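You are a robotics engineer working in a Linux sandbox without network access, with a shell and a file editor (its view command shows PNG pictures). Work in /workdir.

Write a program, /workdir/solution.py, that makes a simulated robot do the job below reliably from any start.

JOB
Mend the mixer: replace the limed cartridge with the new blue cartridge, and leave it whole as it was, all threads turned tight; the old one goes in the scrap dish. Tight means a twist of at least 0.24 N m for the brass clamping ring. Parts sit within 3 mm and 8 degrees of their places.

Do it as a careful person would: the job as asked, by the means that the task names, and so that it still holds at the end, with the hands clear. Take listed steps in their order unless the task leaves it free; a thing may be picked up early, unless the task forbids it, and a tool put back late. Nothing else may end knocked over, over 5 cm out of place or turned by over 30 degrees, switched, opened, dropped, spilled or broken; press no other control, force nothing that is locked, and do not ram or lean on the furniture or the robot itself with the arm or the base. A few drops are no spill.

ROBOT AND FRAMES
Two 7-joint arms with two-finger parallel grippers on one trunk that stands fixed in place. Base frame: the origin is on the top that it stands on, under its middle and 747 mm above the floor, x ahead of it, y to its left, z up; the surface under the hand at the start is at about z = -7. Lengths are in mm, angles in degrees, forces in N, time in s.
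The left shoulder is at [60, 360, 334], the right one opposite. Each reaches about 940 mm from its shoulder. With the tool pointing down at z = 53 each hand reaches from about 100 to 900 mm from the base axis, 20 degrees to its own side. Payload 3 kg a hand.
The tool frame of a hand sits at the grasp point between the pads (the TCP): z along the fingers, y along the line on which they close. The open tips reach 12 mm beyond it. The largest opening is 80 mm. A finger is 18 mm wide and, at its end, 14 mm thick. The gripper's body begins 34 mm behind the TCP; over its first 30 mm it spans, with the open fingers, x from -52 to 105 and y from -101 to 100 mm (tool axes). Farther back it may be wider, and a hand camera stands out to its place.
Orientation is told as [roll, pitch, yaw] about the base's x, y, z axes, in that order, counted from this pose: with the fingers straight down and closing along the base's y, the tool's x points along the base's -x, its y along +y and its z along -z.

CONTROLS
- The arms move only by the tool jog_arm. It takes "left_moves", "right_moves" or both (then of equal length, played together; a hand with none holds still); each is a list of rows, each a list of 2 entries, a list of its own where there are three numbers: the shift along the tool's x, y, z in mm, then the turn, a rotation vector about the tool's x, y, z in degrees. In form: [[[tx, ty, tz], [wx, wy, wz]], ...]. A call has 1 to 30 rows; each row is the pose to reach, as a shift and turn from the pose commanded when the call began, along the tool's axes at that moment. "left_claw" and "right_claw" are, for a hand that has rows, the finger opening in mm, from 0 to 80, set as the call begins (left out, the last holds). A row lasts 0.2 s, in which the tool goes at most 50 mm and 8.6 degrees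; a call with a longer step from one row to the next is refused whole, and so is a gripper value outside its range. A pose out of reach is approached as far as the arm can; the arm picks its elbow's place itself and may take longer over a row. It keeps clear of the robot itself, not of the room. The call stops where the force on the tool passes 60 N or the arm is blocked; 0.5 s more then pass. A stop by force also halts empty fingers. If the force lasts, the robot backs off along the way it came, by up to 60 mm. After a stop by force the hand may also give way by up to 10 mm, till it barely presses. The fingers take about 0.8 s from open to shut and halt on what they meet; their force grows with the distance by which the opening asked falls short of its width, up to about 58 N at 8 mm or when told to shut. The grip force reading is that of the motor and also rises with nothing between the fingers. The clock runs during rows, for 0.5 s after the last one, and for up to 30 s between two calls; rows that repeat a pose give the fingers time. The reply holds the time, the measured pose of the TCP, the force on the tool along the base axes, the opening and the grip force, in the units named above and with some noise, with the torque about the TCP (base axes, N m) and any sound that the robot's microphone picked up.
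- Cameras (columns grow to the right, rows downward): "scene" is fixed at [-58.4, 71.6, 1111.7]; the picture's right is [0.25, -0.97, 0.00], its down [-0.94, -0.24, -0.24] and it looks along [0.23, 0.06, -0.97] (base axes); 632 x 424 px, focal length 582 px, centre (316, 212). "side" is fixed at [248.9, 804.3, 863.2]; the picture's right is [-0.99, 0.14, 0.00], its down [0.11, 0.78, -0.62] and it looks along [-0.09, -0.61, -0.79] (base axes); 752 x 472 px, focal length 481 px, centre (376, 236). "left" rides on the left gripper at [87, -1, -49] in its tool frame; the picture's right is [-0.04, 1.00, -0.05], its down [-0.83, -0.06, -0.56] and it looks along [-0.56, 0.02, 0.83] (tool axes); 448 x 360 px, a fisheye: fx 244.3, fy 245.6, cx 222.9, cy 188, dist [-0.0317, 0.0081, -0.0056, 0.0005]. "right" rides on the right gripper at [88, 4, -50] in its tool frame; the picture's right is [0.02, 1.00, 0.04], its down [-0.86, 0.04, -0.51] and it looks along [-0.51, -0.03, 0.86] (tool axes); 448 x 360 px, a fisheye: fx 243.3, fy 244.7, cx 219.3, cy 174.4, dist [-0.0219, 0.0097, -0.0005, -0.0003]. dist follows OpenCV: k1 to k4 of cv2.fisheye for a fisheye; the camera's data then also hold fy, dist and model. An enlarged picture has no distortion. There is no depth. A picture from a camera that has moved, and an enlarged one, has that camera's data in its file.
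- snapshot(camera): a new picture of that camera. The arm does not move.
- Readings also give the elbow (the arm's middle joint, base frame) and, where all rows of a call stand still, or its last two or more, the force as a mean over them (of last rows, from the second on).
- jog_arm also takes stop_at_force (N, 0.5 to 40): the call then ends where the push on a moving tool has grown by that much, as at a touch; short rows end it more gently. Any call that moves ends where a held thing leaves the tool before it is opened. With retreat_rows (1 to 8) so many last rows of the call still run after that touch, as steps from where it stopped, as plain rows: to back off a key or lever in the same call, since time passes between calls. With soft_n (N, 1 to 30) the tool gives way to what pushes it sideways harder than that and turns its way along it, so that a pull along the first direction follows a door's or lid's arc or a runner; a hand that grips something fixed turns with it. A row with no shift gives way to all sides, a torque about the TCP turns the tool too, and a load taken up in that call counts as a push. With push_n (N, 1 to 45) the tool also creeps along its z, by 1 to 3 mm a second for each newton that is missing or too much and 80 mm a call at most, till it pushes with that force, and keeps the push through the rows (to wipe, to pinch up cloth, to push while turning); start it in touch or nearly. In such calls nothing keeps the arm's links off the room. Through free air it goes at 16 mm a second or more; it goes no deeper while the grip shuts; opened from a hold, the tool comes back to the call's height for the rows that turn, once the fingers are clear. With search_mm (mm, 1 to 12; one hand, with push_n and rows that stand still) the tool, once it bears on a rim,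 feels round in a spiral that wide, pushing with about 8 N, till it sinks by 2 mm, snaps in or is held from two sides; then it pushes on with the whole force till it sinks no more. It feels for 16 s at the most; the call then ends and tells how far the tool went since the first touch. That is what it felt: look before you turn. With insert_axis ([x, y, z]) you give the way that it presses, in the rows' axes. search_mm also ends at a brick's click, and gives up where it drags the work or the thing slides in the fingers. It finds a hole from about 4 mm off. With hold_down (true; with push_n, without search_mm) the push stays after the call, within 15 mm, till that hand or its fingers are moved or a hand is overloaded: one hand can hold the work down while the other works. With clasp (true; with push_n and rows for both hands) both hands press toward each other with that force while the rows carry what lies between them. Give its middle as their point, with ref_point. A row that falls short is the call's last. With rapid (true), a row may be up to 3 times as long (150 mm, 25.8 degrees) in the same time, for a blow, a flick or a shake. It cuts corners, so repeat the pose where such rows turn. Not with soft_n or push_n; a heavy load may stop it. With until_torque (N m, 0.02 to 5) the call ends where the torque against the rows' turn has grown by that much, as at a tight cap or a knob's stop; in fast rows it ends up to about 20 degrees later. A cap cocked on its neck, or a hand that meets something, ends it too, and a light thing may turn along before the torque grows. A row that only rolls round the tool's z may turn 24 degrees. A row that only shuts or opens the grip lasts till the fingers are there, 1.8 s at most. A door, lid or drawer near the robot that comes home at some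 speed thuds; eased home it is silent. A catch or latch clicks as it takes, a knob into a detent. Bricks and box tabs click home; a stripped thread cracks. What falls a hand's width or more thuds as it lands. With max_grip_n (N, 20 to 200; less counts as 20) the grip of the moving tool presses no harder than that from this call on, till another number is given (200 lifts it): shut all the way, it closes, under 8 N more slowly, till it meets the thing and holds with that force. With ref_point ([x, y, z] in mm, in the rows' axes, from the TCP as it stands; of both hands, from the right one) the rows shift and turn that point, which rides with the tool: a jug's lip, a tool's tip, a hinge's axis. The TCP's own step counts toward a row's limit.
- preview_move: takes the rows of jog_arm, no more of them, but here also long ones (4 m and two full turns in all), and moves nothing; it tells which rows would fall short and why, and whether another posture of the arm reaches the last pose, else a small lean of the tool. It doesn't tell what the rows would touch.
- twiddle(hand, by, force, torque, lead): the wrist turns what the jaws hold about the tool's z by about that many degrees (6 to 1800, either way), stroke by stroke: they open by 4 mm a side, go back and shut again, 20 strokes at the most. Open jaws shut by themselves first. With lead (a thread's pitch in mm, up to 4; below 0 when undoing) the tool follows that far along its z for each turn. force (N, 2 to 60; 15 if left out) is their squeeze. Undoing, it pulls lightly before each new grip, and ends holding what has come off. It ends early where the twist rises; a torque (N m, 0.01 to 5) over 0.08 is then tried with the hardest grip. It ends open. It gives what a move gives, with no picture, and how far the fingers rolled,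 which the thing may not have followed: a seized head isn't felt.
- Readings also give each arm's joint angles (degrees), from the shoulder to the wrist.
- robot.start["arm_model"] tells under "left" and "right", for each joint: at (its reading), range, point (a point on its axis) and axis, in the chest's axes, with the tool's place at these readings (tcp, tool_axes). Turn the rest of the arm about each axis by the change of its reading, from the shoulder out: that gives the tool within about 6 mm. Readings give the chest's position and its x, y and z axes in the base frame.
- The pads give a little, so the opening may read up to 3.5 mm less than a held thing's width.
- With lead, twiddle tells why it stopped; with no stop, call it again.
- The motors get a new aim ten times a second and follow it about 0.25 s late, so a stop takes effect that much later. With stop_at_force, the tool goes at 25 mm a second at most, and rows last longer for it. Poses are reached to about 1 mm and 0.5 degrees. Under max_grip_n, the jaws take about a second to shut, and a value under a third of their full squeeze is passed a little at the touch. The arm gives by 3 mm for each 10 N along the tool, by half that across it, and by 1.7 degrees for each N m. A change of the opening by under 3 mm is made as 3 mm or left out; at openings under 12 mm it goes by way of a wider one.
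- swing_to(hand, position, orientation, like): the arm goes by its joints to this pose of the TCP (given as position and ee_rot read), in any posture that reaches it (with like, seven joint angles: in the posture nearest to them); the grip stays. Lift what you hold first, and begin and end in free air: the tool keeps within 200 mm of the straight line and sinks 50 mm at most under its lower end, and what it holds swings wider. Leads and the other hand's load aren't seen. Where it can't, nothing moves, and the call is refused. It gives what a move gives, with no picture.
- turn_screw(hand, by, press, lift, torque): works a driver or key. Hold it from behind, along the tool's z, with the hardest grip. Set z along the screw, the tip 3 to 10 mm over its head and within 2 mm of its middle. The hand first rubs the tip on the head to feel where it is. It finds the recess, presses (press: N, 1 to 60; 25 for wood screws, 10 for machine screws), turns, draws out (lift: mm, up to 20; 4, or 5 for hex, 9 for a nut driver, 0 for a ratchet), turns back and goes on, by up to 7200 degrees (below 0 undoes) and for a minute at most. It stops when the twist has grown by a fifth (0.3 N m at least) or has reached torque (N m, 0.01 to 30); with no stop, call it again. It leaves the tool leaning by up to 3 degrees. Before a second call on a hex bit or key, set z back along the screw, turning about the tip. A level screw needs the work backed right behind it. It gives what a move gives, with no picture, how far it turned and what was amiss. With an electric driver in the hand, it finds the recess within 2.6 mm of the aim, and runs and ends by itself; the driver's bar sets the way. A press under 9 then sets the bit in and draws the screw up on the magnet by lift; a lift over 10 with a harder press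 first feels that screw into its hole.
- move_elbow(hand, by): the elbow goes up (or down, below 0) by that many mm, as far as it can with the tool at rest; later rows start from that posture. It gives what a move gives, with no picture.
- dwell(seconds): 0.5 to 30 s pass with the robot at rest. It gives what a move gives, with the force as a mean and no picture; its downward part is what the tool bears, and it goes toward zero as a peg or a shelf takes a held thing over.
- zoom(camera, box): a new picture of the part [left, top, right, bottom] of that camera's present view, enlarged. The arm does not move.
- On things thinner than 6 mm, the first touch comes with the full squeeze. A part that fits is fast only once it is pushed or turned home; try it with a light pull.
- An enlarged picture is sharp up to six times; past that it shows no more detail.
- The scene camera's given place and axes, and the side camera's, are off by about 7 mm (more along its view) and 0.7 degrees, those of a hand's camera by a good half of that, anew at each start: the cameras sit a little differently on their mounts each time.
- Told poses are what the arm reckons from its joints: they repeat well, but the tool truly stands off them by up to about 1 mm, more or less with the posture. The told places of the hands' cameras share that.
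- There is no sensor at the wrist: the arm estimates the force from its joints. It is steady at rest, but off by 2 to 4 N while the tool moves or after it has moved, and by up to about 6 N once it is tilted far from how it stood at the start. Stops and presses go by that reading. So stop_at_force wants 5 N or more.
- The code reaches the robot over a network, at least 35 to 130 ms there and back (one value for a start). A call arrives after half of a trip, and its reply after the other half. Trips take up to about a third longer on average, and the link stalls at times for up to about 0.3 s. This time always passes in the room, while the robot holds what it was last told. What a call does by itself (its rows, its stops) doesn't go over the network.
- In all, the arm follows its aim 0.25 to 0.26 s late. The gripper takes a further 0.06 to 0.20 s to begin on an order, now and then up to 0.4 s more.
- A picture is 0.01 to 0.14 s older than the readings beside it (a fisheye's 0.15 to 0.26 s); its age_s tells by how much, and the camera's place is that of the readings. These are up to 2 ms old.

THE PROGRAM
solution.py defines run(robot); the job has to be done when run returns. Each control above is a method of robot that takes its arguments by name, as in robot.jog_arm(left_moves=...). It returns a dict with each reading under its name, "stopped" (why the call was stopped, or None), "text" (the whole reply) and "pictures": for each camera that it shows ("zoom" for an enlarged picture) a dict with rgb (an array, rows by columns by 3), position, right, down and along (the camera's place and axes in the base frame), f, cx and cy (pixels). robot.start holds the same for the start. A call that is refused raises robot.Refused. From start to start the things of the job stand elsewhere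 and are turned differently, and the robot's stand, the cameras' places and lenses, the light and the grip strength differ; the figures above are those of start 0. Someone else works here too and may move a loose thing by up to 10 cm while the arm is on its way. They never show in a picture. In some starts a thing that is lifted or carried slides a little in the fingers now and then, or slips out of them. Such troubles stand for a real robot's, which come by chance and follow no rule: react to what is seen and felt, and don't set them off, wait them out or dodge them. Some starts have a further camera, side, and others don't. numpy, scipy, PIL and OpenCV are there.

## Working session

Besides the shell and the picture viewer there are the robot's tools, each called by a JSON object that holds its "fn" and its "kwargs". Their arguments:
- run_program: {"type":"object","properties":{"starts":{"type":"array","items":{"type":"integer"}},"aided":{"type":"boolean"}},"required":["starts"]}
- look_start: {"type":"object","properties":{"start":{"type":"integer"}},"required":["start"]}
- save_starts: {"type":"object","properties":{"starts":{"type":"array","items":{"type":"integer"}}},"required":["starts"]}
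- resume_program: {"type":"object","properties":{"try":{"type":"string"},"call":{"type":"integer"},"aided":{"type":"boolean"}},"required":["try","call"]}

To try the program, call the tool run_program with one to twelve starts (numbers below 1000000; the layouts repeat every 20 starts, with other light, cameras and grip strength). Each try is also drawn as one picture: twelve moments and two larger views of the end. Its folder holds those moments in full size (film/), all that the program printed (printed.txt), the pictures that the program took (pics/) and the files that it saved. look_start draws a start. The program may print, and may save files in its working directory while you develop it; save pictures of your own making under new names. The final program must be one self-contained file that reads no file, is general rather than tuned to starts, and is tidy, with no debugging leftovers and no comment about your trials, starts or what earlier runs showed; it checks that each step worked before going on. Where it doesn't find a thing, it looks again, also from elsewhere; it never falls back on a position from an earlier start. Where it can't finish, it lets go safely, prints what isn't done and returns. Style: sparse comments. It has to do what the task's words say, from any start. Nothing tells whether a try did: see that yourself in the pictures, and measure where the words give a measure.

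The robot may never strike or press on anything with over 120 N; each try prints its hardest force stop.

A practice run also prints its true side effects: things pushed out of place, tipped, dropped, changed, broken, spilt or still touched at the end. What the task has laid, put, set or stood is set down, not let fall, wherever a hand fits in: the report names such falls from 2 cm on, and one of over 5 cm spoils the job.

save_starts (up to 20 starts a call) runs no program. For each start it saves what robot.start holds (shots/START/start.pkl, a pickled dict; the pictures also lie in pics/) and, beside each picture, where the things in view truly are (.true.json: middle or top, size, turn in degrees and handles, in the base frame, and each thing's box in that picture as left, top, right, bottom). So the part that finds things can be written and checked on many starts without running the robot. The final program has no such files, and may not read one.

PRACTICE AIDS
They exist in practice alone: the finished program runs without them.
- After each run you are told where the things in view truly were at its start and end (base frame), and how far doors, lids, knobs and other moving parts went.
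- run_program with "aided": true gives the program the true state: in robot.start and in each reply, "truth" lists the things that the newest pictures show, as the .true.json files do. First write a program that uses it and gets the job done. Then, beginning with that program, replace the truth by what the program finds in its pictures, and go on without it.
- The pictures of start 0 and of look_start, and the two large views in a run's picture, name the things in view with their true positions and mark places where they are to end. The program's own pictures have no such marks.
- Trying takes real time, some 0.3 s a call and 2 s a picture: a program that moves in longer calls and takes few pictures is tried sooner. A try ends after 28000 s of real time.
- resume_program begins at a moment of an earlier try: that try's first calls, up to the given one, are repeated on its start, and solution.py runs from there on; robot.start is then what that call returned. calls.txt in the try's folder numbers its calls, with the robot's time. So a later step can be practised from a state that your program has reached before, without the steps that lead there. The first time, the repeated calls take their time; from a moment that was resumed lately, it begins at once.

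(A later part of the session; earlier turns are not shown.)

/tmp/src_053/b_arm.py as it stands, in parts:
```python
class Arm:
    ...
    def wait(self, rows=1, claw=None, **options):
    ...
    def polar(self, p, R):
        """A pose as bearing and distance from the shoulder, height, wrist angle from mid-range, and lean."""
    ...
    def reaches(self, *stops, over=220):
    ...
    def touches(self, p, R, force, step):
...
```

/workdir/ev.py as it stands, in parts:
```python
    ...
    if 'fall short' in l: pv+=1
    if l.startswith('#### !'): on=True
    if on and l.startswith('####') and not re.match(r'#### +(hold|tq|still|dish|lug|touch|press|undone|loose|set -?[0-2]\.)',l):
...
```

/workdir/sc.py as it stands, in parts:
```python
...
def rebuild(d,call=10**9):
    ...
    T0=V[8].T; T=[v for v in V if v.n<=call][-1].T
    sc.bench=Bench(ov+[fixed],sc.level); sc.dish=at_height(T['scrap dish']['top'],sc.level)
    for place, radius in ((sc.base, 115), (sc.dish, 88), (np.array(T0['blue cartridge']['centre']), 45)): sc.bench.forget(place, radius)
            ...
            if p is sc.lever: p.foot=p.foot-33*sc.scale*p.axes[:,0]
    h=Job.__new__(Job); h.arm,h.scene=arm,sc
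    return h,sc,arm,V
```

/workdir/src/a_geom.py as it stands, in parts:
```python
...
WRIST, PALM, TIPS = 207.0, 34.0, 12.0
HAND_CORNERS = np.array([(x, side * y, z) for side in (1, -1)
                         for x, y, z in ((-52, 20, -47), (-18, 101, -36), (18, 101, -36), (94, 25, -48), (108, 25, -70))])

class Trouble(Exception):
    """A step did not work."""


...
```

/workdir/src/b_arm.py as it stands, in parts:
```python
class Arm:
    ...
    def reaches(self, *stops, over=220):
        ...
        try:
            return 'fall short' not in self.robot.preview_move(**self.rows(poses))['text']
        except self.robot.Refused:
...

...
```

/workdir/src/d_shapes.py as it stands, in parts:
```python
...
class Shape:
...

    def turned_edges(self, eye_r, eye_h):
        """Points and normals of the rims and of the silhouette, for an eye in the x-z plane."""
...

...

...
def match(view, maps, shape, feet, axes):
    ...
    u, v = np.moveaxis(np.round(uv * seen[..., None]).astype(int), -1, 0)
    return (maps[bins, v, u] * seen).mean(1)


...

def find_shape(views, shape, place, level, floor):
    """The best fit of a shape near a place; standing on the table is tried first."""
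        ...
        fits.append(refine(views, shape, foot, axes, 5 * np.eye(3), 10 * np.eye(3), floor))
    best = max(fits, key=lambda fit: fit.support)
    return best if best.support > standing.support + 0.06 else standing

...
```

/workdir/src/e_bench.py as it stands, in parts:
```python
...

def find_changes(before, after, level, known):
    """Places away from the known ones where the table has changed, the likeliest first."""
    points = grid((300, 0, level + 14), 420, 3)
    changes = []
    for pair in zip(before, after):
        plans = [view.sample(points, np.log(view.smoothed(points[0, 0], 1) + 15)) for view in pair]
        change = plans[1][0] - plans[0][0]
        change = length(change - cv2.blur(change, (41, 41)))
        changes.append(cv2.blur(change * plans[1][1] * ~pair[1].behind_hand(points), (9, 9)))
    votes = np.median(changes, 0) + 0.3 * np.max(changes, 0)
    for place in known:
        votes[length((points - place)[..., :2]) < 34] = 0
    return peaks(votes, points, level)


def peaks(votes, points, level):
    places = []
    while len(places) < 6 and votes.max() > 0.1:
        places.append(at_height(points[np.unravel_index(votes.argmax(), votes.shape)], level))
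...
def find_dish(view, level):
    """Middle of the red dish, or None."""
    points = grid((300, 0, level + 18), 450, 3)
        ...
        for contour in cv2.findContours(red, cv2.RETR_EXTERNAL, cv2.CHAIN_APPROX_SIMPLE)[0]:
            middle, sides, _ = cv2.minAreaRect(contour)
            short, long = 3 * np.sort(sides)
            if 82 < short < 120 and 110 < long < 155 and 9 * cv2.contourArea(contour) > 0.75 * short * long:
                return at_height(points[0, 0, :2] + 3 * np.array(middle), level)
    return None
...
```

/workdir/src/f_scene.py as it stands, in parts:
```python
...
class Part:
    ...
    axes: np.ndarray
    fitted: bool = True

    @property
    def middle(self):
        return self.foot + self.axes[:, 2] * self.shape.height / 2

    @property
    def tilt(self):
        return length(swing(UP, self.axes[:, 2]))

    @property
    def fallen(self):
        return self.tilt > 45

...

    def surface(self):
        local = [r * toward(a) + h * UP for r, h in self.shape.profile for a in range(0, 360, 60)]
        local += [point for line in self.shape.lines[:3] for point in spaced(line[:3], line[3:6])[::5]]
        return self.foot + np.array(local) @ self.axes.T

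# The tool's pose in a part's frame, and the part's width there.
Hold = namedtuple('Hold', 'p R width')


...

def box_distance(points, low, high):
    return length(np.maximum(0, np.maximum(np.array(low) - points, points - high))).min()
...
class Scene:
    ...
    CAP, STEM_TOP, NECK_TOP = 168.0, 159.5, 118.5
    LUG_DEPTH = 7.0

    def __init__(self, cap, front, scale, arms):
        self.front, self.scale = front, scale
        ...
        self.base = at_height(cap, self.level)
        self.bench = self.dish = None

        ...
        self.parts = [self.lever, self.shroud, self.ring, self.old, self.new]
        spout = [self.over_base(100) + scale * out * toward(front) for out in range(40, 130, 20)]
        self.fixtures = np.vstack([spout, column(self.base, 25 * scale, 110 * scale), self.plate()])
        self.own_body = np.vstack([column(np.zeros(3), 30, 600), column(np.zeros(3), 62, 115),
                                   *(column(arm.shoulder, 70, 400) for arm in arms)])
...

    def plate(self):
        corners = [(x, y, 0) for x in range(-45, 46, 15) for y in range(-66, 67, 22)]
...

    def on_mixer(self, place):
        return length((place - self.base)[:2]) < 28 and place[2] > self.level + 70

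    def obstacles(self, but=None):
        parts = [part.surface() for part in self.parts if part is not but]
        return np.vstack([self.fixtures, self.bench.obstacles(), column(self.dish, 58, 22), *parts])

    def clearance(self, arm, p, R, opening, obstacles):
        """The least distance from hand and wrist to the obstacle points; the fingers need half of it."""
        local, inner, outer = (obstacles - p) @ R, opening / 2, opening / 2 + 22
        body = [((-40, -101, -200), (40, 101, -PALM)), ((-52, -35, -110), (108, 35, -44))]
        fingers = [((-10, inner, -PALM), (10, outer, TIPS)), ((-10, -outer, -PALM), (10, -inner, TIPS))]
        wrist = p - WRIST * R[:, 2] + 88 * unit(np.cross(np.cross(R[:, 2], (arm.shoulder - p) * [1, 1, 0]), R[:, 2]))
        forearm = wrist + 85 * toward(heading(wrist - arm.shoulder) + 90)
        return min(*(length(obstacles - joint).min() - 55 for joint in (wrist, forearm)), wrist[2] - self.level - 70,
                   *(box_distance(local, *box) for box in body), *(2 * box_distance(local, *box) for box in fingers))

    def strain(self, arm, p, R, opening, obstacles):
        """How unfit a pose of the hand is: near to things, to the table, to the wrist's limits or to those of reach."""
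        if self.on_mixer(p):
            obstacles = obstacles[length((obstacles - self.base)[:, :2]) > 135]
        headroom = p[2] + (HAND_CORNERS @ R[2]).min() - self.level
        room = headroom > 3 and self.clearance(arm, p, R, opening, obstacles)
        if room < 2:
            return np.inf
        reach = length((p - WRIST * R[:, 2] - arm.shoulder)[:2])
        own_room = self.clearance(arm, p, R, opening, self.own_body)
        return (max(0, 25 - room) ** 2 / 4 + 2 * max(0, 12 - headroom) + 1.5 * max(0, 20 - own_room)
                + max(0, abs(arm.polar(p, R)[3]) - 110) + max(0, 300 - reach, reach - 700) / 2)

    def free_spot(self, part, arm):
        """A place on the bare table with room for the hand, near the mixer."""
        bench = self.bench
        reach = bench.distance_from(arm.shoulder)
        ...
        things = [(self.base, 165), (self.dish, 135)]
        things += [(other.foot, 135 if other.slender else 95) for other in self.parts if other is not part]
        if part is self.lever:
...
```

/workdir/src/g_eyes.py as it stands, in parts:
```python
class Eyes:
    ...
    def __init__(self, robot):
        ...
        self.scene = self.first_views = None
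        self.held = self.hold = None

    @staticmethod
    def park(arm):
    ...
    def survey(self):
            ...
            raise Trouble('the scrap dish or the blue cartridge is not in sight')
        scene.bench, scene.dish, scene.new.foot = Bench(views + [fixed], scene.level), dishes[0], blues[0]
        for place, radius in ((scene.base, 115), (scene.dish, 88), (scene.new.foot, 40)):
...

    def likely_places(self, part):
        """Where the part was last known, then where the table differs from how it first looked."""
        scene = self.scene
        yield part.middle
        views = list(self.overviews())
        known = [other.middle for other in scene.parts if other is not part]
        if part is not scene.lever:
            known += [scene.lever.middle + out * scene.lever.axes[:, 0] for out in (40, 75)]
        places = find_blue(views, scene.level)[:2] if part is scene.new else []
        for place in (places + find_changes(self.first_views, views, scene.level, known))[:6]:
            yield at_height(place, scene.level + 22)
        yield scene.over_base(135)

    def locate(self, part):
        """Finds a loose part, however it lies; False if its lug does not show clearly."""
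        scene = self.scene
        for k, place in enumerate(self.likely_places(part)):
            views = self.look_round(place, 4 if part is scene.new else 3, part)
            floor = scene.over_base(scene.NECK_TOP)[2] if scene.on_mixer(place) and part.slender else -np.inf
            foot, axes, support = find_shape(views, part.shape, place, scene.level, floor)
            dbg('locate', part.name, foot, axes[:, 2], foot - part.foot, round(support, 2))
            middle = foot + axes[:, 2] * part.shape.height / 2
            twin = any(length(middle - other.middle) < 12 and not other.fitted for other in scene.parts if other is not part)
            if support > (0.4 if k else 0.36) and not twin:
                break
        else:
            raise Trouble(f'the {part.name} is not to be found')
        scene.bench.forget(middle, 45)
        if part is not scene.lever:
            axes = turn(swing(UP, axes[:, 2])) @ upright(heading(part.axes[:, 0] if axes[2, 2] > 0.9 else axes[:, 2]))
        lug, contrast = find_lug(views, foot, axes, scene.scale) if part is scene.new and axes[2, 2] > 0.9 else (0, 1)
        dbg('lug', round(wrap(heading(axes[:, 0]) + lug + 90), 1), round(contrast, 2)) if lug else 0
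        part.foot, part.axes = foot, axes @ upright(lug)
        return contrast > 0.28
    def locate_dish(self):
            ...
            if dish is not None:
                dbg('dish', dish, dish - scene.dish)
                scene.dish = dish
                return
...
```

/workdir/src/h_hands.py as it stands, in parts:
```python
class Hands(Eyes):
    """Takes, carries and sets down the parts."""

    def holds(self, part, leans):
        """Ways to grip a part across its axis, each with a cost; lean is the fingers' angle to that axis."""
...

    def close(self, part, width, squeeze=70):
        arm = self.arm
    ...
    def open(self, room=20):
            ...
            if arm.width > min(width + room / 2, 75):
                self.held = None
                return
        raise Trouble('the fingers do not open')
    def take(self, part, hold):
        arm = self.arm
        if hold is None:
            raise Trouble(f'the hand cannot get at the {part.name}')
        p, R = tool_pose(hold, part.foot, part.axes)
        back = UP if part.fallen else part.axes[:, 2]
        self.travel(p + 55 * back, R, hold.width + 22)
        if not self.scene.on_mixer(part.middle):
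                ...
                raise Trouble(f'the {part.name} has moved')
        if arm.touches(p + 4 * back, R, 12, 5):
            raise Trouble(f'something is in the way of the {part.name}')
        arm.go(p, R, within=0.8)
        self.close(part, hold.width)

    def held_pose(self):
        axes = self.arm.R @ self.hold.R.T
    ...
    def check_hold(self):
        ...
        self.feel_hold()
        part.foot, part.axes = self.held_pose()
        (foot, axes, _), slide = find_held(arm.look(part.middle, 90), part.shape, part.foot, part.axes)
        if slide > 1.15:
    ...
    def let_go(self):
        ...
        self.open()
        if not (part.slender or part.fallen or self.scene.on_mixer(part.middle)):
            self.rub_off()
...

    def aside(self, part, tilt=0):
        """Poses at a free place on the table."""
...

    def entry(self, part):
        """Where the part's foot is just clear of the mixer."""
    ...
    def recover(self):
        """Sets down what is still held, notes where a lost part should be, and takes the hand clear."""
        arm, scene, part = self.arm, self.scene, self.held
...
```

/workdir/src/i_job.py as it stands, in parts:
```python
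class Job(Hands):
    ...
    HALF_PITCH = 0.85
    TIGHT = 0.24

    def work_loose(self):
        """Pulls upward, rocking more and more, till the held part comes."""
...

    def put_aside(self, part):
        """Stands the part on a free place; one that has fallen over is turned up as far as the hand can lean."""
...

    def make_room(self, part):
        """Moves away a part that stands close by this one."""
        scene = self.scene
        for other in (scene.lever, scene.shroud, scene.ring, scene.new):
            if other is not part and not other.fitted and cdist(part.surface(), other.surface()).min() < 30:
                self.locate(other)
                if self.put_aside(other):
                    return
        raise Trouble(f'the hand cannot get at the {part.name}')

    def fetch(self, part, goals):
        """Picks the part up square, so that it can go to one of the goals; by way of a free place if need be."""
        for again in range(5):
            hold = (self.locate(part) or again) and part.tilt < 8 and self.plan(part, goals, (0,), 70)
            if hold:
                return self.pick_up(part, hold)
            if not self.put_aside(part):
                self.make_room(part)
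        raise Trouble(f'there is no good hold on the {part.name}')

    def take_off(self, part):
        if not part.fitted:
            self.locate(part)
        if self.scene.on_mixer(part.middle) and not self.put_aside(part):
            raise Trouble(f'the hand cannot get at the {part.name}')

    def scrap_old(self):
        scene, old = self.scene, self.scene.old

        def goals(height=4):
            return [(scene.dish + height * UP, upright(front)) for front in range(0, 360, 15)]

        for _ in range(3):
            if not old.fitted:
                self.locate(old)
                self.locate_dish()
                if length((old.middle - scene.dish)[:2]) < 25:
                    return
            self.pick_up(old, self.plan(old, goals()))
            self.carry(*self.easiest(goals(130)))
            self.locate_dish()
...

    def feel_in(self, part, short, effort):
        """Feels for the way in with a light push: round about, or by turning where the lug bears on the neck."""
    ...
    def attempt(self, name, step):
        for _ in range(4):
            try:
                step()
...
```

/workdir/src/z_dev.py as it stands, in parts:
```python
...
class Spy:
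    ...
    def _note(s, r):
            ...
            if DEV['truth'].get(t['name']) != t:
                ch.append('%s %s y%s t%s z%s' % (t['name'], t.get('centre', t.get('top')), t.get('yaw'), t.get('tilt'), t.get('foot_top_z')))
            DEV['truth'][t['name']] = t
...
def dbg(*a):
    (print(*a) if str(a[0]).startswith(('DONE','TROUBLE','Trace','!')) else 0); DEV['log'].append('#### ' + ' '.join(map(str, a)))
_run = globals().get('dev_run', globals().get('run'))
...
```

View /workdir/runs/055_start71/hand.png

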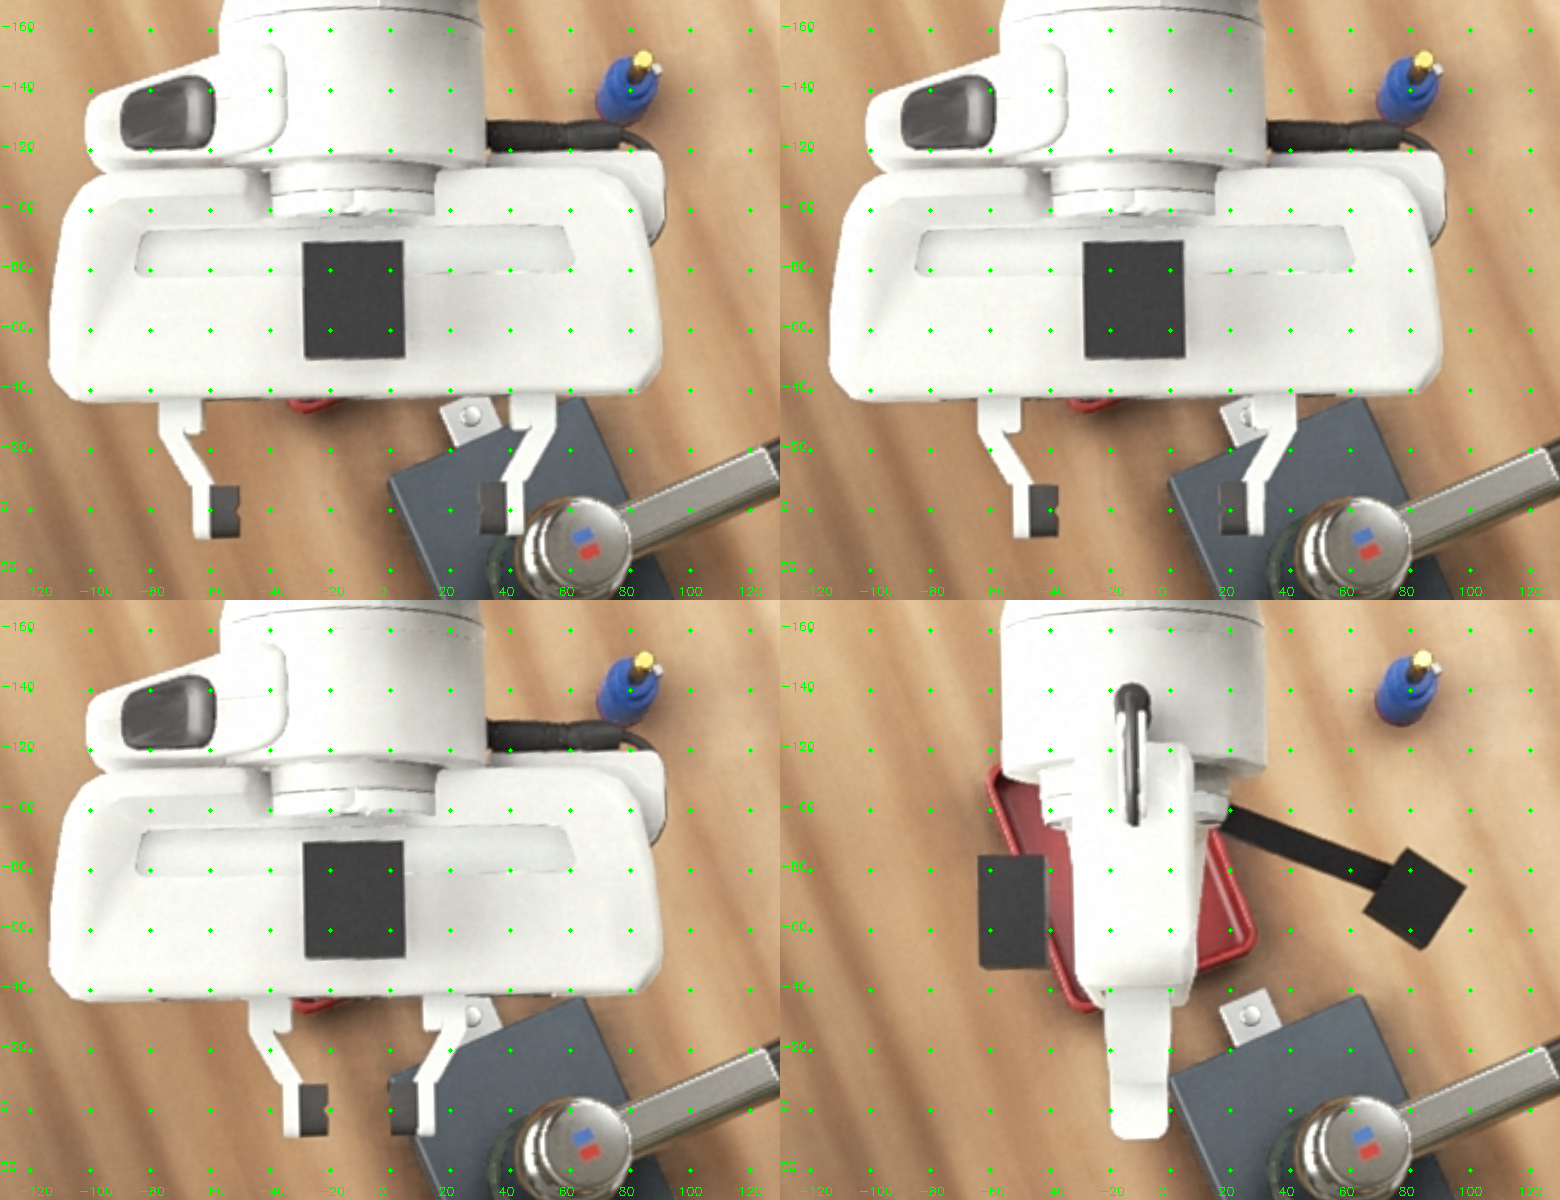

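```bash
cd /workdir && cp -r src /tmp/src_054 && cat > /tmp/p.py <<'E'
import sys; sys.path.insert(0,'/workdir')
from sub import *
cut('a_geom.py','HAND_CORNERS =','\n\nclass Trouble','''HAND_BOXES = np.array([((-22, -102, -150), (22, 102, -PALM)), ((-45, -45, -200), (45, 45, -108)),
                       ((-53, -18, -85), (0, 18, -45)), ((0, -25, -100), (109, 25, -49))])
HAND_CORNERS = np.array([(x, side * y, z) for side in (1, -1)
                         for x, y, z in ((-52, 20, -47), (-18, 101, -36), (18, 101, -36), (94, 25, -48), (108, 25, -70))])
''')
sub('d_shapes.py',"return (maps[bins, v, u] * seen).mean(1)","return (maps[bins, v, u] * seen).sum(1) / max(len(points), 1)")
sub('d_shapes.py','''    def turned_edges(self''','''    def surface(self, foot, axes):
        local = [r * toward(a) + h * UP for r, h in self.profile for a in range(0, 360, 30)]
        local += [point for line in self.lines[:3] for point in spaced(line[:3], line[3:6])[::3]]
        return foot + np.array(local) @ axes.T

    def turned_edges(self''')
sub('d_shapes.py','def find_shape(views, shape, place, level, floor):','def find_shape(views, shape, place, level, floor, possible):')
sub('d_shapes.py',"""    best = max(fits, key=lambda fit: fit.support)
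    return best if best.support > standing.support + 0.06 else standing""","""    fits = [fit if possible(shape.surface(*fit[:2])) else fit._replace(support=0.0) for fit in (standing, *fits)]
    return max(fits, key=lambda fit: fit.support + 0.06 * (fit is standing))""")
cut('e_bench.py','def find_changes','def peaks','''def find_changes(before, after, level, known):
    """Places away from the known ones where something other than the dish has appeared, the likeliest first."""
    points = grid((300, 0, level + 14), 420, 3)
    changes = []
    for pair in zip(before, after):
        old, new = (view.sample(points, np.log(view.smoothed(points[0, 0], 1) + 15))[0] for view in pair)
        change = length(new - old - cv2.blur(new - old, (41, 41)))
        oddness = length(new - cv2.medianBlur((40 * new).astype(np.uint8), 35) / 40)
        tint, seen = tints(pair[1], points, 2)
        red = (tint - wood_tint(pair[1], level) > [0.2, 0]).all(-1)
        changes.append(cv2.blur(np.minimum(change, oddness) * seen * ~red, (9, 9)))
    votes = np.median(changes, 0) + 0.3 * np.max(changes, 0)
    for place in known:
        votes[length((points - place)[..., :2]) < 34] = 0
    return peaks(votes, points, level)


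''')
sub('e_bench.py','"""Middle of the red dish, or None."""','"""Corners of the red dish\'s rim, or None."""')
sub('e_bench.py','middle, sides, _ = cv2.minAreaRect(contour)\n            short, long = 3 * np.sort(sides)','box = cv2.minAreaRect(contour)\n            short, long = 3 * np.sort(box[1])')
sub('e_bench.py','return at_height(points[0, 0, :2] + 3 * np.array(middle), level)','return points[0, 0] + 3 * cv2.boxPoints(box) @ np.eye(2, 3)')
cut('f_scene.py','    def surface(self):','\n\n# The tool','''    def surface(self):
        return self.shape.surface(self.foot, self.axes)
''')
sub('f_scene.py','    fitted: bool = True\n','    fitted: bool = True\n    lost: bool = False\n')
sub('f_scene.py','self.bench = self.dish = None','self.bench = self.rim = None')
cut('f_scene.py','        spout = [','        self.own_body','''        spout = [column(self.base + scale * out * toward(front), 11, 105 * scale) for out in range(35, 120, 20)]
        plate = self.base + scale * np.array(list(product(*(np.linspace(-half, half, 13) for half in self.PLATE[:2]),
                                                          self.PLATE[2:]))) @ upright(front).T
        self.fixtures = np.vstack([*spout, plate, column(self.base, 25 * scale, 110 * scale)])
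''')
sub('f_scene.py','    LUG_DEPTH = 7.0\n','    LUG_DEPTH = 7.0\n    PLATE = np.array([45.0, 66.0, 22.0])\n')
cut('f_scene.py','    def plate(self):','    def on_mixer','''    @property
    def dish(self):
        return at_height(self.rim.mean(0), self.level)

    def possible(self, points):
        """Whether the points keep out of the mixer's body and its plate."""
        local = (points - self.base) @ upright(self.front) / self.scale
        r, z = length(local[:, :2]), local[:, 2]
        return not np.any((np.abs(local) < self.PLATE - 5).all(1) | (r < 21) & (z < np.where(r < 16, 78, 108)))

''')
cut('f_scene.py','    def obstacles(self, but','    def free_spot','''    def obstacles(self, but=None):
        parts = [part.surface() for part in self.parts if part is not but]
        rim = [spaced(self.rim[k - 1], self.rim[k])[::3] for k in range(4)]
        return np.vstack([self.fixtures, self.bench.obstacles(), *rim, *parts])

    def clearance(self, arm, p, R, opening, obstacles):
        """The least distance from hand and wrist to the obstacle points; the fingers need half of it."""
        local = (obstacles - p) @ R
        local[:, 1] = np.abs(local[:, 1])
        pads = local - [0, opening / 2, 0]
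        fingers = min(box_distance(pads, (-9, 0, -10), (9, 15, TIPS)), box_distance(pads, (-11, 10, -PALM), (11, 26, -12)))
        wrist = p - WRIST * R[:, 2] + 88 * unit(np.cross(np.cross(R[:, 2], (arm.shoulder - p) * [1, 1, 0]), R[:, 2]))
        forearm = wrist + 85 * toward(heading(wrist - arm.shoulder) + 90)
        return min(cdist([wrist, forearm], obstacles).min() - 55, wrist[2] - self.level - 70, 2 * fingers,
                   *(box_distance(local, *box) - 2 for box in HAND_BOXES))

    def strain(self, arm, p, R, opening, obstacles):
        """How unfit a pose of the hand is: near to things, to the table, to the wrist's limits or to those of reach."""
        if self.on_mixer(p):
            obstacles = obstacles[length((obstacles - self.base)[:, :2]) > 135]
        headroom = p[2] + (HAND_CORNERS @ R[2]).min() - self.level
        room = headroom > 3 and tip_height(p, R, opening) > self.level - 3 and self.clearance(arm, p, R, opening, obstacles)
        if room < 2:
            return np.inf
        reach = length((p - WRIST * R[:, 2] - arm.shoulder)[:2])
        own_room = self.clearance(arm, p, R, opening, self.own_body)
        return (max(0, 25 - room) ** 2 / 4 + 2 * max(0, 12 - headroom) + 1.5 * max(0, 20 - own_room)
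                + max(0, abs(arm.polar(p, R)[3]) - 110) + max(0, 300 - reach, reach - 700) / 2)

''')
sub('f_scene.py','''def box_distance(''','''def tip_height(p, R, opening):
    return p[2] + TIPS * R[2, 2] - 9 * abs(R[2, 0]) - (opening / 2 + 15) * abs(R[2, 1])


def among(pose, poses):
    return any(length(pose[0] - p) < 25 and np.trace(pose[1].T @ R) > 2.93 for p, R in poses)


def box_distance(''')
sub('f_scene.py','135 if other.slender else 95','135 if other.slender else 110')
sub('g_eyes.py','scene.bench, scene.dish, scene.new.foot','scene.bench, scene.rim, scene.new.foot')
sub('g_eyes.py',"""                dbg('dish', dish, dish - scene.dish)
                scene.dish = dish""","""                dbg('dish', dish.mean(0), dish.mean(0) - scene.dish)
                scene.rim = dish""")
cut('g_eyes.py','    def likely_places','        scene.bench.forget(middle','''    def likely_places(self, part):
        """Where the part was last known, then where the table differs from how it first looked."""
        scene = self.scene
        if not part.lost:
            yield part.middle
        views = list(self.overviews())
        known = [other.middle for other in scene.parts if other is not part and not other.fitted]
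        if part is not scene.lever:
            known += [scene.lever.middle + out * scene.lever.axes[:, 0] for out in (40, 75)]
        places = find_blue(views, scene.level)[:1] if part is scene.new else []
        for place in places + find_changes(self.first_views, views, scene.level, known):
            yield scene.over_base(135) if length(place - scene.base) < 25 else place + 22 * UP
        yield scene.over_base(135)
        yield from (scene.over_base(30) + 45 * toward(scene.front + side) for side in range(30, 360, 60))

    def locate(self, part):
        """Finds a loose part, however it lies; False if its lug does not show clearly."""
        scene = self.scene
        for k, place in enumerate(self.likely_places(part)):
            views = self.look_round(place, 4 if part is scene.new else 3, part)
            floor = scene.over_base(scene.NECK_TOP)[2] if scene.on_mixer(place) and part.slender else -np.inf
            foot, axes, support = find_shape(views, part.shape, place, scene.level, floor, scene.possible)
            dbg('locate', part.name, foot, axes[:, 2], foot - part.foot, round(support, 2))
            middle = foot + axes[:, 2] * part.shape.height / 2
            twin = any(length(middle - other.middle) < 12 and not other.fitted for other in scene.parts if other is not part)
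            if support > (0.39 if k else 0.36) and not twin:
                break
        else:
            raise Trouble(f'the {part.name} is not to be found')
''')
sub('g_eyes.py','part.foot, part.axes = foot, axes @ upright(lug)','part.foot, part.axes, part.lost = foot, axes @ upright(lug), False')
sub('g_eyes.py','        self.held = self.hold = None\n','        self.held = self.hold = None\n        self.failed_grips = []\n')
cut('h_hands.py','    def holds','    def close','''    def holds(self, part, square):
        """Ways to grip a part across its axis, each with a cost; lean is the fingers' angle to that axis."""
        spins = (0, 180) if 25 < part.tilt < 155 else range(15, 360, 30)
        if part is self.scene.lever:
            spins = range(0, 360, 90 if part.fallen else 180)
        leans, across = (0,) if square else (0, 25, 40, 60), range(66, 181, 6)
        grips = [(0, part.grip, 0, part.width, leans)]
        if part.slender and part.fallen:
            grips = [(0, part.grip, 2, part.width, range(24, 103, 6)), (30, 16, 0, 2 * part.shape.radius, across)]
        elif part.slender:
            grips.append((18, part.grip + 9, 0, part.width, leans))
        elif part.fallen:
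            grips = [(0, 2, 4, part.width, across)]
        for cost, height, back, width, leans in grips:
            for spin, lean in product(spins, {sign * lean for lean in leans for sign in (1, -1)}):
                R = down(spin + 180, lean)
                hold = Hold((height + min(abs(lean), 30) / 12) * UP - back * R[:, 2], R, width)
                p, R = tool_pose(hold, part.foot, part.axes)
                rise = max(0, self.scene.ground(part) + 2 - tip_height(p, R, width + self.ROOM))
                if rise < 9:
                    slant = length(swing(-UP, R[:, 2]))
                    yield cost + slant / 3 + abs(wrap(spin)) / 40, hold._replace(p=hold.p + rise * part.axes[2])

    def plan(self, part, goals, square=False, worst=np.inf):
        """A hold on the part that the hand can take both here and at one of the goal poses, or None."""
        arm, scene, obstacles = self.arm, self.scene, self.scene.obstacles(part)
        options, too_far = [], []
        for cost, hold in self.holds(part, square):
            here = tool_pose(hold, part.foot, part.axes)
            cost += scene.strain(arm, *here, hold.width + self.ROOM, obstacles) + 200 * among(here, self.failed_grips)
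            if cost < worst:
                options += [(cost + self.awkwardness(hold, goal, obstacles), hold, here, tool_pose(hold, *goal)) for goal in goals]

        def in_reach(*stops):
            if arm.reaches(*((p - 10 * UP, R) for p, R in stops)):
                return True
            too_far.append(stops[-1])
            return False

        arm.relax()
        for cost, hold, here, there in sorted(options, key=lambda option: option[0]):
            if cost < worst and not (among(here, too_far) or among(there, too_far)) and in_reach(here) and in_reach(here, there):
                dbg('plan', part.name, round(cost), here[1][:, 2], there[0], there[1][:, 2], hold[1][:, 2])
                return hold
        return None

    def awkwardness(self, hold, goal, obstacles):
        tilt = length(swing(UP, goal[1][:, 2]))
        return 2 * tilt + self.scene.strain(self.arm, *tool_pose(hold, *goal), hold.width + 20, obstacles)

    def easiest(self, goals):
        """Of some poses for the held part, the one that suits the hand best."""
        arm, obstacles = self.arm, self.scene.obstacles(self.held)

        def cost(foot, axes):
            roll = abs(arm.polar(*tool_pose(self.hold, foot, axes))[3] - arm.polar(*arm.aim)[3])
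            return self.awkwardness(self.hold, (foot + 3 * UP, axes), obstacles) + roll / 30

        ranked = sorted(((cost(*goal), goal) for goal in goals), key=lambda option: option[0])
        for _ in range(2):
            for price, goal in ranked:
                if price < np.inf and arm.reaches(tool_pose(self.hold, *goal)):
                    return goal
            arm.relax()
        raise Trouble(f'the {self.held.name} cannot be brought to its place')

''')
sub('h_hands.py','''sets down the parts."""
''','''sets down the parts."""
    ROOM = 14
''')
sub('h_hands.py','''        if hold is None:
            raise Trouble(f'the hand cannot get at the {part.name}')
''','')
sub('h_hands.py','hold.width + 22)','hold.width + self.ROOM)')
sub('h_hands.py','''        if arm.touches(p + 4 * back''','''        self.failed_grips.append((p, R))
        if arm.touches(p + 4 * back''')
sub('h_hands.py','''        self.close(part, hold.width)
''','''        self.close(part, hold.width)
        self.failed_grips.clear()
''')
sub('h_hands.py','if not (part.slender or part.fallen or self.scene.on_mixer(part.middle)):','if not (part.slender or part.tilt > 8 or self.scene.on_mixer(part.middle)):')
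cut('h_hands.py','    def aside(','    def entry','''    def resting(self, part, spot):
        """Poses in which to let go of the part at a place; from a tilt of up to 40 degrees it tips upright."""
        scene, lever = self.scene, part is self.scene.lever
        fronts = [scene.front] if lever and not part.fallen else range(0, 360, 30)
        tilts = (90,) if part is scene.old else (0, 90) if part.slender else (0, 20, 40, 90, 180)
        angles = {wrap(sign * tilt) for tilt in tilts for sign in (1, -1)} if part.fallen else (0,)
        turns = [upright(front) @ turn(angle * toward(0 if lever else 90)) for front in fronts for angle in angles]
        return [(spot - at_height(axes[:, 2] * part.shape.height / 2, part.shape.lowest(axes)), axes) for axes in turns]

    def aside(self, part):
        return self.resting(part, self.scene.free_spot(part, self.arm))

''')
cut('h_hands.py','''                part.foot, part.axes = self.held_pose()
            if not part.fitted:''','        self.held = None\n        if arm.width','''            part.lost = not part.fitted
''')
sub('h_hands.py','notes where a lost part should be','notes what is lost')
sub('f_scene.py','''    def on_mixer(''','''    def ground(self, part):
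        return max(self.level, part.foot[2] + part.shape.lowest(part.axes))

    def on_mixer(''')
cut('i_job.py','    def put_aside','    def feel_in','''    def make_room(self, part):
        """Moves away a part that stands close by this one."""
        scene = self.scene
        for other in (scene.lever, scene.shroud, scene.ring, scene.new):
            if other is not part and not other.fitted and cdist(part.surface(), other.surface()).min() < 30:
                self.locate(other)
                goals = self.aside(other)
                if hold := self.plan(other, goals):
                    self.pick_up(other, hold)
                    return self.set_down(goals)

    def lift_for(self, part, goals):
        hold = self.plan(part, goals, part.fitted and not part.slender)
        if not hold:
            self.make_room(part)
            raise Trouble(f'the hand cannot get at the {part.name}')
        self.pick_up(part, hold)

    def put_aside(self, part):
        """Stands the part on a free place; one that has fallen over is turned up as far as the hand can lean."""
        goals = self.aside(part)
        self.lift_for(part, goals)
        self.set_down(goals)

    def fetch(self, part, goals):
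        """Picks the part up square, so that it can go to one of the goals; by way of a free place if need be."""
        for again in range(5):
            hold = (self.locate(part) or again) and part.tilt < 8 and self.plan(part, goals, True, 70)
            if hold:
                return self.pick_up(part, hold)
            self.put_aside(part)
        raise Trouble(f'there is no good hold on the {part.name}')

    def take_off(self, part):
        if not part.fitted:
            self.locate(part)
        if part.foot[2] > self.scene.level + 2.5:
            self.put_aside(part)

    def scrap_old(self):
        scene, old = self.scene, self.scene.old
        for _ in range(3):
            if not old.fitted:
                self.locate(old)
                self.locate_dish()
                if self.scrapped and length((old.middle - scene.dish)[:2]) < 40 and scene.ground(old) < scene.level + 8:
                    return
            goals, dish = self.resting(old, scene.dish + 4 * UP), scene.dish
            self.scrapped = False
            self.lift_for(old, goals)
            self.carry(*self.easiest([(foot + 126 * UP, axes) for foot, axes in goals]))
            self.locate_dish()
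            self.set_down([(foot + scene.dish - dish, axes) for foot, axes in goals])
            self.scrapped = True
        raise Trouble('the limed cartridge does not stay in the dish')

''')
sub('i_job.py','    TIGHT = 0.24\n','    TIGHT = 0.24\n    scrapped = False\n')
sub('i_job.py','for _ in range(4):\n            try:','for _ in range(6):\n            try:')
E
python3 /tmp/p.py; cat > e_drop2.py <<'E'

def dev_run(robot):
    seed=int(abs(robot.start['right_position'][0]*977+robot.start['pictures']['scene']['position'][2]*131))
    rng=np.random.default_rng(seed+SALT)
    todo=set(); old=Eyes.travel
    def travel(self,p,R,claw=None,within=3.0):
        arm=self.arm
        if self.held and self.held.name in todo and length((p-arm.p)[:2])>60:
            todo.clear()
            def follow(poses,claw=None,**o):
                del arm.follow
                k=rng.integers(0,len(poses)-2); w=arm.width
                if k: arm.follow(poses[:k])
                arm.follow(poses[k:k+3],w+4); arm.wait(4,0)
                dbg('. DROP',self.held.name,arm.p)
                arm.stopped='dropped: the held thing left the tool'
                return False
            arm.follow=follow
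        old(self,p,R,claw,within)
    Eyes.travel=travel
    j=Job(robot); j.survey(); s=j.scene; res=[]
    def prove(part):
        j.fetch(part,[(part.seat,upright(f)) for f in ([s.front] if part in (s.lever,s.new) else range(0,360,30))])
    def cycle(part,n):
        for i in range(n):
            if not j.attempt('get',lambda:prove(part)): res.append(part.name[:5]+' FAIL'); dbg('. FAIL',part.name); return
            res.append(part.name[:2]); dbg('. OK',part.name)
            if i==n-1: j.recover(); return
            todo.add(part.name)
            try: j.carry(j.entry(part),j.easiest([(part.seat,upright(f)) for f in range(0,360,30)])[1])
            except Trouble: pass
            j.recover()
    for part in (s.lever,s.shroud,s.ring):
        if part.name in NAMES: todo.add(part.name)
        if not j.attempt('off',lambda:j.take_off(part)):
            res.append(part.name+' OFF-FAIL'); dbg('. FAIL',part.name)
            if s.on_mixer(part.middle): break
        elif part.name in NAMES: cycle(part,COUNT)
    else:
        if 'old' in NAMES: todo.add(s.old.name)
        ok=j.attempt('scrap',j.scrap_old); res.append('old' if ok else 'old FAIL'); dbg('. OK' if ok else '. FAIL','old')
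        if 'new' in NAMES: cycle(s.new,COUNT+1)
    print(' '.join(res))
E
sed -i "s/startswith(('DONE','TROUBLE','Trace','!'))/startswith(('DONE','TROUBLE','Trace','!')) and 'dropped:' not in str(a) and not (a[0]=='!' and 'NAMES' in globals())/" src/z_dev.py
sed -i "s/if l.startswith('#### !'): on=True/if l.startswith(('#### !','#### .')): on=True/" ev.py
sed -i "s/sc.dish=at_height(T\['scrap dish'\]\['top'\],sc.level)/D=T['scrap dish']; sc.rim=at_height(D['top'],sc.level+18)+np.array([[62,47,0],[-62,47,0],[-62,-47,0],[62,-47,0]])@upright(D['yaw']).T/; s/h.arm,h.scene=arm,sc/h.arm,h.scene,h.failed_grips=arm,sc,[]/" sc.py
(echo "SALT,COUNT,NAMES=0,1,['lever','shroud','ring','old','new']"; cat e_drop2.py) > e.py; sh b.sh e.py
```

```text
(no output)
```

{"fn": "run_program", "kwargs": {"starts": [74,75,76,77], "aided": true}}

```text
start 74: the program ran to its end; ended at 2244 s after 1356 calls; force stops 0; side effects: mixer worn was dropped, not set down; mixer ring was dropped, not set down; picture: runs/056_start74/film.png
truly, at the start (base frame, mm): blue cartridge middle [246.0, 14.0, 31.0], turned 141.0 degrees; chrome shroud middle [249.0, 159.0, 110.0], turned -78.0 degrees; mixer lever middle [218.0, 152.0, 141.0], turned -78.0 degrees; scrap dish top [141.0, -28.0, -1.0], turned -2.0 degrees; basin mixer leaflet middle [484.0, 434.0, 134.0], turned -82.0 degrees
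truly, at the end (base frame, mm): blue cartridge middle [260.0, -87.0, 31.0], turned 30.0 degrees; brass clamping ring middle [537.0, 46.0, 1.0], turned -120.0 degrees; chrome shroud middle [360.0, -55.0, 6.0], turned -122.0 degrees; mixer lever middle [437.0, 5.0, 8.0], turned -153.0 degrees; limed cartridge middle [254.0, 43.0, 6.0], turned 98.0 degrees; scrap dish top [141.0, -28.0, -1.0], turned -2.0 degrees; red scrap dish middle [141.0, -28.0, 6.0], turned -2.0 degrees; basin mixer leaflet middle [488.0, 443.0, 134.0], turned -81.0 degrees
lever FAIL sh ring OFF-FAIL old FAIL bl bl
calls 1356 time 2244.3

start 75: the program ran to its end; ended at 706 s after 487 calls; force stops 0; side effects: none; picture: runs/056_start75/film.png
truly, at the start (base frame, mm): blue cartridge middle [244.0, 222.0, 34.0], turned -56.0 degrees; chrome shroud middle [302.0, 143.0, 113.0], turned -85.0 degrees; mixer lever middle [270.0, 140.0, 146.0], turned -85.0 degrees; scrap dish top [128.0, -185.0, 1.0], turned -125.0 degrees; basin mixer leaflet middle [570.0, 455.0, 134.0], turned -80.0 degrees
truly, at the end (base frame, mm): blue cartridge middle [275.0, 228.0, 11.0], turned -76.0 degrees; brass clamping ring middle [455.0, -50.0, 3.0], turned 158.0 degrees; chrome shroud middle [445.0, 61.0, 9.0], turned -144.0 degrees; mixer lever middle [318.0, -18.0, 10.0], turned -85.0 degrees; limed cartridge middle [125.0, -184.0, 16.0], turned -30.0 degrees; scrap dish top [125.0, -185.0, 1.0], turned -123.0 degrees; basin mixer leaflet middle [570.0, 455.0, 134.0], turned -80.0 degrees
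le sh ri old bl blue  FAIL
calls 487 time 705.7

start 76: the program ran to its end; ended at 1038 s after 634 calls; force stops 0; side effects: mixer worn was dropped, not set down; picture: runs/056_start76/film.png
truly, at the start (base frame, mm): blue cartridge middle [216.0, -183.0, 35.0], turned -141.0 degrees; chrome shroud middle [294.0, 3.0, 118.0], turned -83.0 degrees; mixer lever middle [260.0, -1.0, 151.0], turned -83.0 degrees; scrap dish top [114.0, -98.0, 1.0], turned -179.0 degrees; basin mixer leaflet middle [550.0, 327.0, 122.0], turned -62.0 degrees
truly, at the end (base frame, mm): blue cartridge middle [341.0, -153.0, 35.0], turned -178.0 degrees; brass clamping ring middle [327.0, 165.0, 3.0], turned -89.0 degrees; chrome shroud middle [429.0, -90.0, 9.0], turned -120.0 degrees; mixer lever middle [415.0, 30.0, 13.0], turned -172.0 degrees; limed cartridge middle [112.0, -128.0, 15.0], turned 98.0 degrees; scrap dish top [113.0, -99.0, 1.0], turned -179.0 degrees; red scrap dish middle [113.0, -99.0, 7.0], turned -179.0 degrees; basin mixer leaflet middle [550.0, 327.0, 122.0], turned -62.0 degrees
lever OFF-FAIL sh ri old FAIL bl bl
calls 634 time 1038.1

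start 77: the program ran to its end; ended at 2372 s after 1338 calls; force stops 0; side effects: none; picture: runs/056_start77/film.png
truly, at the start (base frame, mm): blue cartridge middle [391.0, -10.0, 35.0], turned -31.0 degrees; chrome shroud middle [250.0, 28.0, 110.0], turned -76.0 degrees; mixer lever middle [220.0, 21.0, 141.0], turned -76.0 degrees; scrap dish top [226.0, -147.0, 3.0], turned -54.0 degrees; basin mixer leaflet middle [508.0, 320.0, 140.0], turned -85.0 degrees
truly, at the end (base frame, mm): blue cartridge middle [389.0, -251.0, 35.0], turned -30.0 degrees; brass clamping ring middle [470.0, -121.0, 6.0], turned -70.0 degrees; chrome shroud middle [361.0, -144.0, 11.0], turned -169.0 degrees; mixer lever middle [221.0, 188.0, 12.0], turned -76.0 degrees; limed cartridge middle [228.0, -156.0, 15.0], turned -153.0 degrees; scrap dish top [227.0, -152.0, 3.0], turned -56.0 degrees; red scrap dish middle [227.0, -152.0, 10.0], turned -56.0 degrees; basin mixer leaflet middle [508.0, 320.0, 140.0], turned -85.0 degrees
le sh ring FAIL old bl bl
calls 1338 time 2372.0
```

```bash
cd /workdir; cat > ev.py <<'E'
import sys,re
# ev.py RUN [part-prefix] [n]: events of the drop cycles that failed (or of the named part)
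d=sys.argv[1]; who=sys.argv[2] if len(sys.argv)>2 else ''; n=int(sys.argv[3]) if len(sys.argv)>3 else 8
T={}; out=[]; pv=0; print('==',d); call=0
for i,l in enumerate(open('runs/%s/log.txt'%d),1):
    l=l.rstrip()
    m=re.match(r'\s+T (.*?) (\[.*?\]) y(\S+) t(\S+)',l)
    if m: T[m[1]]='%s y%s t%s'%(m[2].replace('.0','').replace(', ',' '),m[3].replace('.0',''),m[4])
    if 'fall short' in l: pv+=1
    if re.match(r'\d',l): call=l.split()[0]
    if l.startswith('####') and not re.match(r'#### +(cap|hold|tq|still|dish|lug|touch|press|undone|loose|set -?[0-2]\.)',l):
        s=re.sub(r' +',' ',l[5:]).replace(' cartridge','').replace('the ','').replace('[ ','[').replace(' ]',']').replace('-0. ','0 ').replace('. ',' ').replace('.]',']').strip()
        if 'was dropped' in s: continue
        if s.startswith('!') and ':' in s: s='!'+s.split(':',1)[1]
        if s.startswith('locate'):
            s=re.sub(r'\[[^\[]*\] (\S+)$',r'\1',s)+' T '+' '.join(v for k,v in T.items() if s.split()[1] in k)
        s=re.sub(r'(\d\d)\.\d',r'\1',s)
        if s.startswith('DROP') and not any('DROP' in o or '!' in o for o in out): out=[]
        out.append('%d/%s %s'%(i,call,s[:135])+(' (%d sh)'%pv if pv>5 else '')); pv=0
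        if s.startswith(('OK','FAIL','DONE','TROUBLE')):
            if (who and any(who in o for o in out)) or (not who and s.startswith(('FAIL','TROUBLE'))): print('\n'.join(out[:n])); print('   ...',len(out),out[-1])
            out=[]
E
for s in 74 75 76 77; do python3 ev.py 056_start$s; done
```

```text
== 056_start74
65/52 DROP lever [390 67 193]
86/70 locate lever [417 131 25] [0 0 -1] 0.35 T [444 139 8] y-77 t180
97/80 locate lever [412 132 19] [0 0 -1] 0.52 T [444 139 8] y-77 t180
102/84 plan lever 223 [-0.1 0.6 -0.8] [434 40 16] [-0.7 -0.4 -0.6] [0 -0.6 0.8]
125/97 set 4.2
138/108 locate lever [423 31 19] [0 0 -1] 0.5 T [421 0 8] y176 t180
143/112 plan lever 219 [-0.6 0 -0.8] [434 40 16] [-0.7 -0.4 -0.6] [0 0.6 0.8]
181/137 locate lever [438 39 13] [-1 0 0] 0.49 T [424 71 10] y-89 t90
   ... 68 1221/880 FAIL lever
1388/1001 DROP ring [535 44 89]
1409/1020 ! camera cannot be brought to [498 381 17] (12 sh)
1430/1040 ! camera cannot be brought to [498 381 17] (12 sh)
1451/1060 ! camera cannot be brought to [498 381 17] (12 sh)
1472/1080 ! camera cannot be brought to [498 381 17] (12 sh)
1493/1100 ! camera cannot be brought to [498 384 17] (12 sh)
1496/1102 FAIL ring
   ... 7 1496/1102 FAIL ring
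1526/1119 DROP limed [171 36 187]
1547/1138 ! camera cannot be brought to [498 381 17] (12 sh)
1568/1158 ! camera cannot be brought to [498 384 17] (12 sh)
1589/1178 ! camera cannot be brought to [498 381 17] (12 sh)
1610/1198 ! camera cannot be brought to [498 384 17] (12 sh)
1631/1218 ! camera cannot be brought to [498 381 17] (12 sh)
1634/1220 FAIL old
   ... 7 1634/1220 FAIL old
== 056_start75
558/397 DROP blue [245 221 173]
572/410 ! right hand cannot get to [254 296 163]
588/425 ! right hand cannot get to [254 296 163]
604/440 ! right hand cannot get to [254 296 163]
620/455 ! right hand cannot get to [254 296 163]
636/470 ! right hand cannot get to [254 296 163]
652/485 ! right hand cannot get to [254 296 163]
655/487 FAIL blue
   ... 8 655/487 FAIL blue
== 056_start76
64/51 DROP lever [318 117 203]
87/70 locate lever [383 12 15] [-0.1 1 0] 0.44 T [415 30 13] y-172 t90
88/70 ! hand cannot get at lever
101/82 locate lever [382 12 15] [-0.1 1 0] 0.49 T [415 30 13] y-172 t90
102/82 ! hand cannot get at lever
115/94 locate lever [382 12 15] [-0.1 1 0] 0.49 T [415 30 13] y-172 t90
116/94 ! hand cannot get at lever
129/106 locate lever [382 12 15] [-0.1 1 0] 0.49 T [415 30 13] y-172 t90
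   ... 12 147/120 FAIL lever
416/313 DROP limed [111 -98 196]
435/330 locate limed [148 -123 10] [-1 -0.1 0.1] 0.35 T [112 -128 15] y98 t90
448/342 locate limed [375 24 -3.1] [0 0 1] 0.24 T [112 -128 15] y98 t90
458/351 locate limed [293 2.9 132] [0 0 1] 0.0 T [112 -128 15] y98 t90
475/367 locate limed [149 -122 12] [-1 -0.1 0] 0.41 T [112 -128 15] y98 t90
480/370 ! hand cannot get at limed
492/381 locate limed [149 -122 14] [-1 -0.1 -0] 0.44 T [112 -128 15] y98 t90
497/384 ! hand cannot get at limed
   ... 15 551/428 FAIL old
== 056_start77
423/312 DROP ring [310 4.8 191]
443/330 locate ring [365 -56 12] [0 0 -1] 0.59 T [367 -56 6] y-14 t180
446/332 plan ring 397 [0.2 0.1 -1] [469 -120 15] [0.1 0.1 -1] [0.1 0.1 1]
480/357 locate ring [470 -119 12] [0 0 -1] 0.55 T [471 -120 6] y-45 t180
483/359 plan ring 360 [0 0 -1] [470 -120 13] [0 0 -1] [0 0 1]
487/361 ! ring has moved
502/375 locate ring [464 -139 31] [-0.9 -0.2 -0.3] 0.2 T [471 -120 6] y-45 t180
518/390 locate ring [554 -159 12] [0 0 -1] 0.5 T [471 -120 6] y-45 t180
   ... 63 1548/1098 FAIL ring
```

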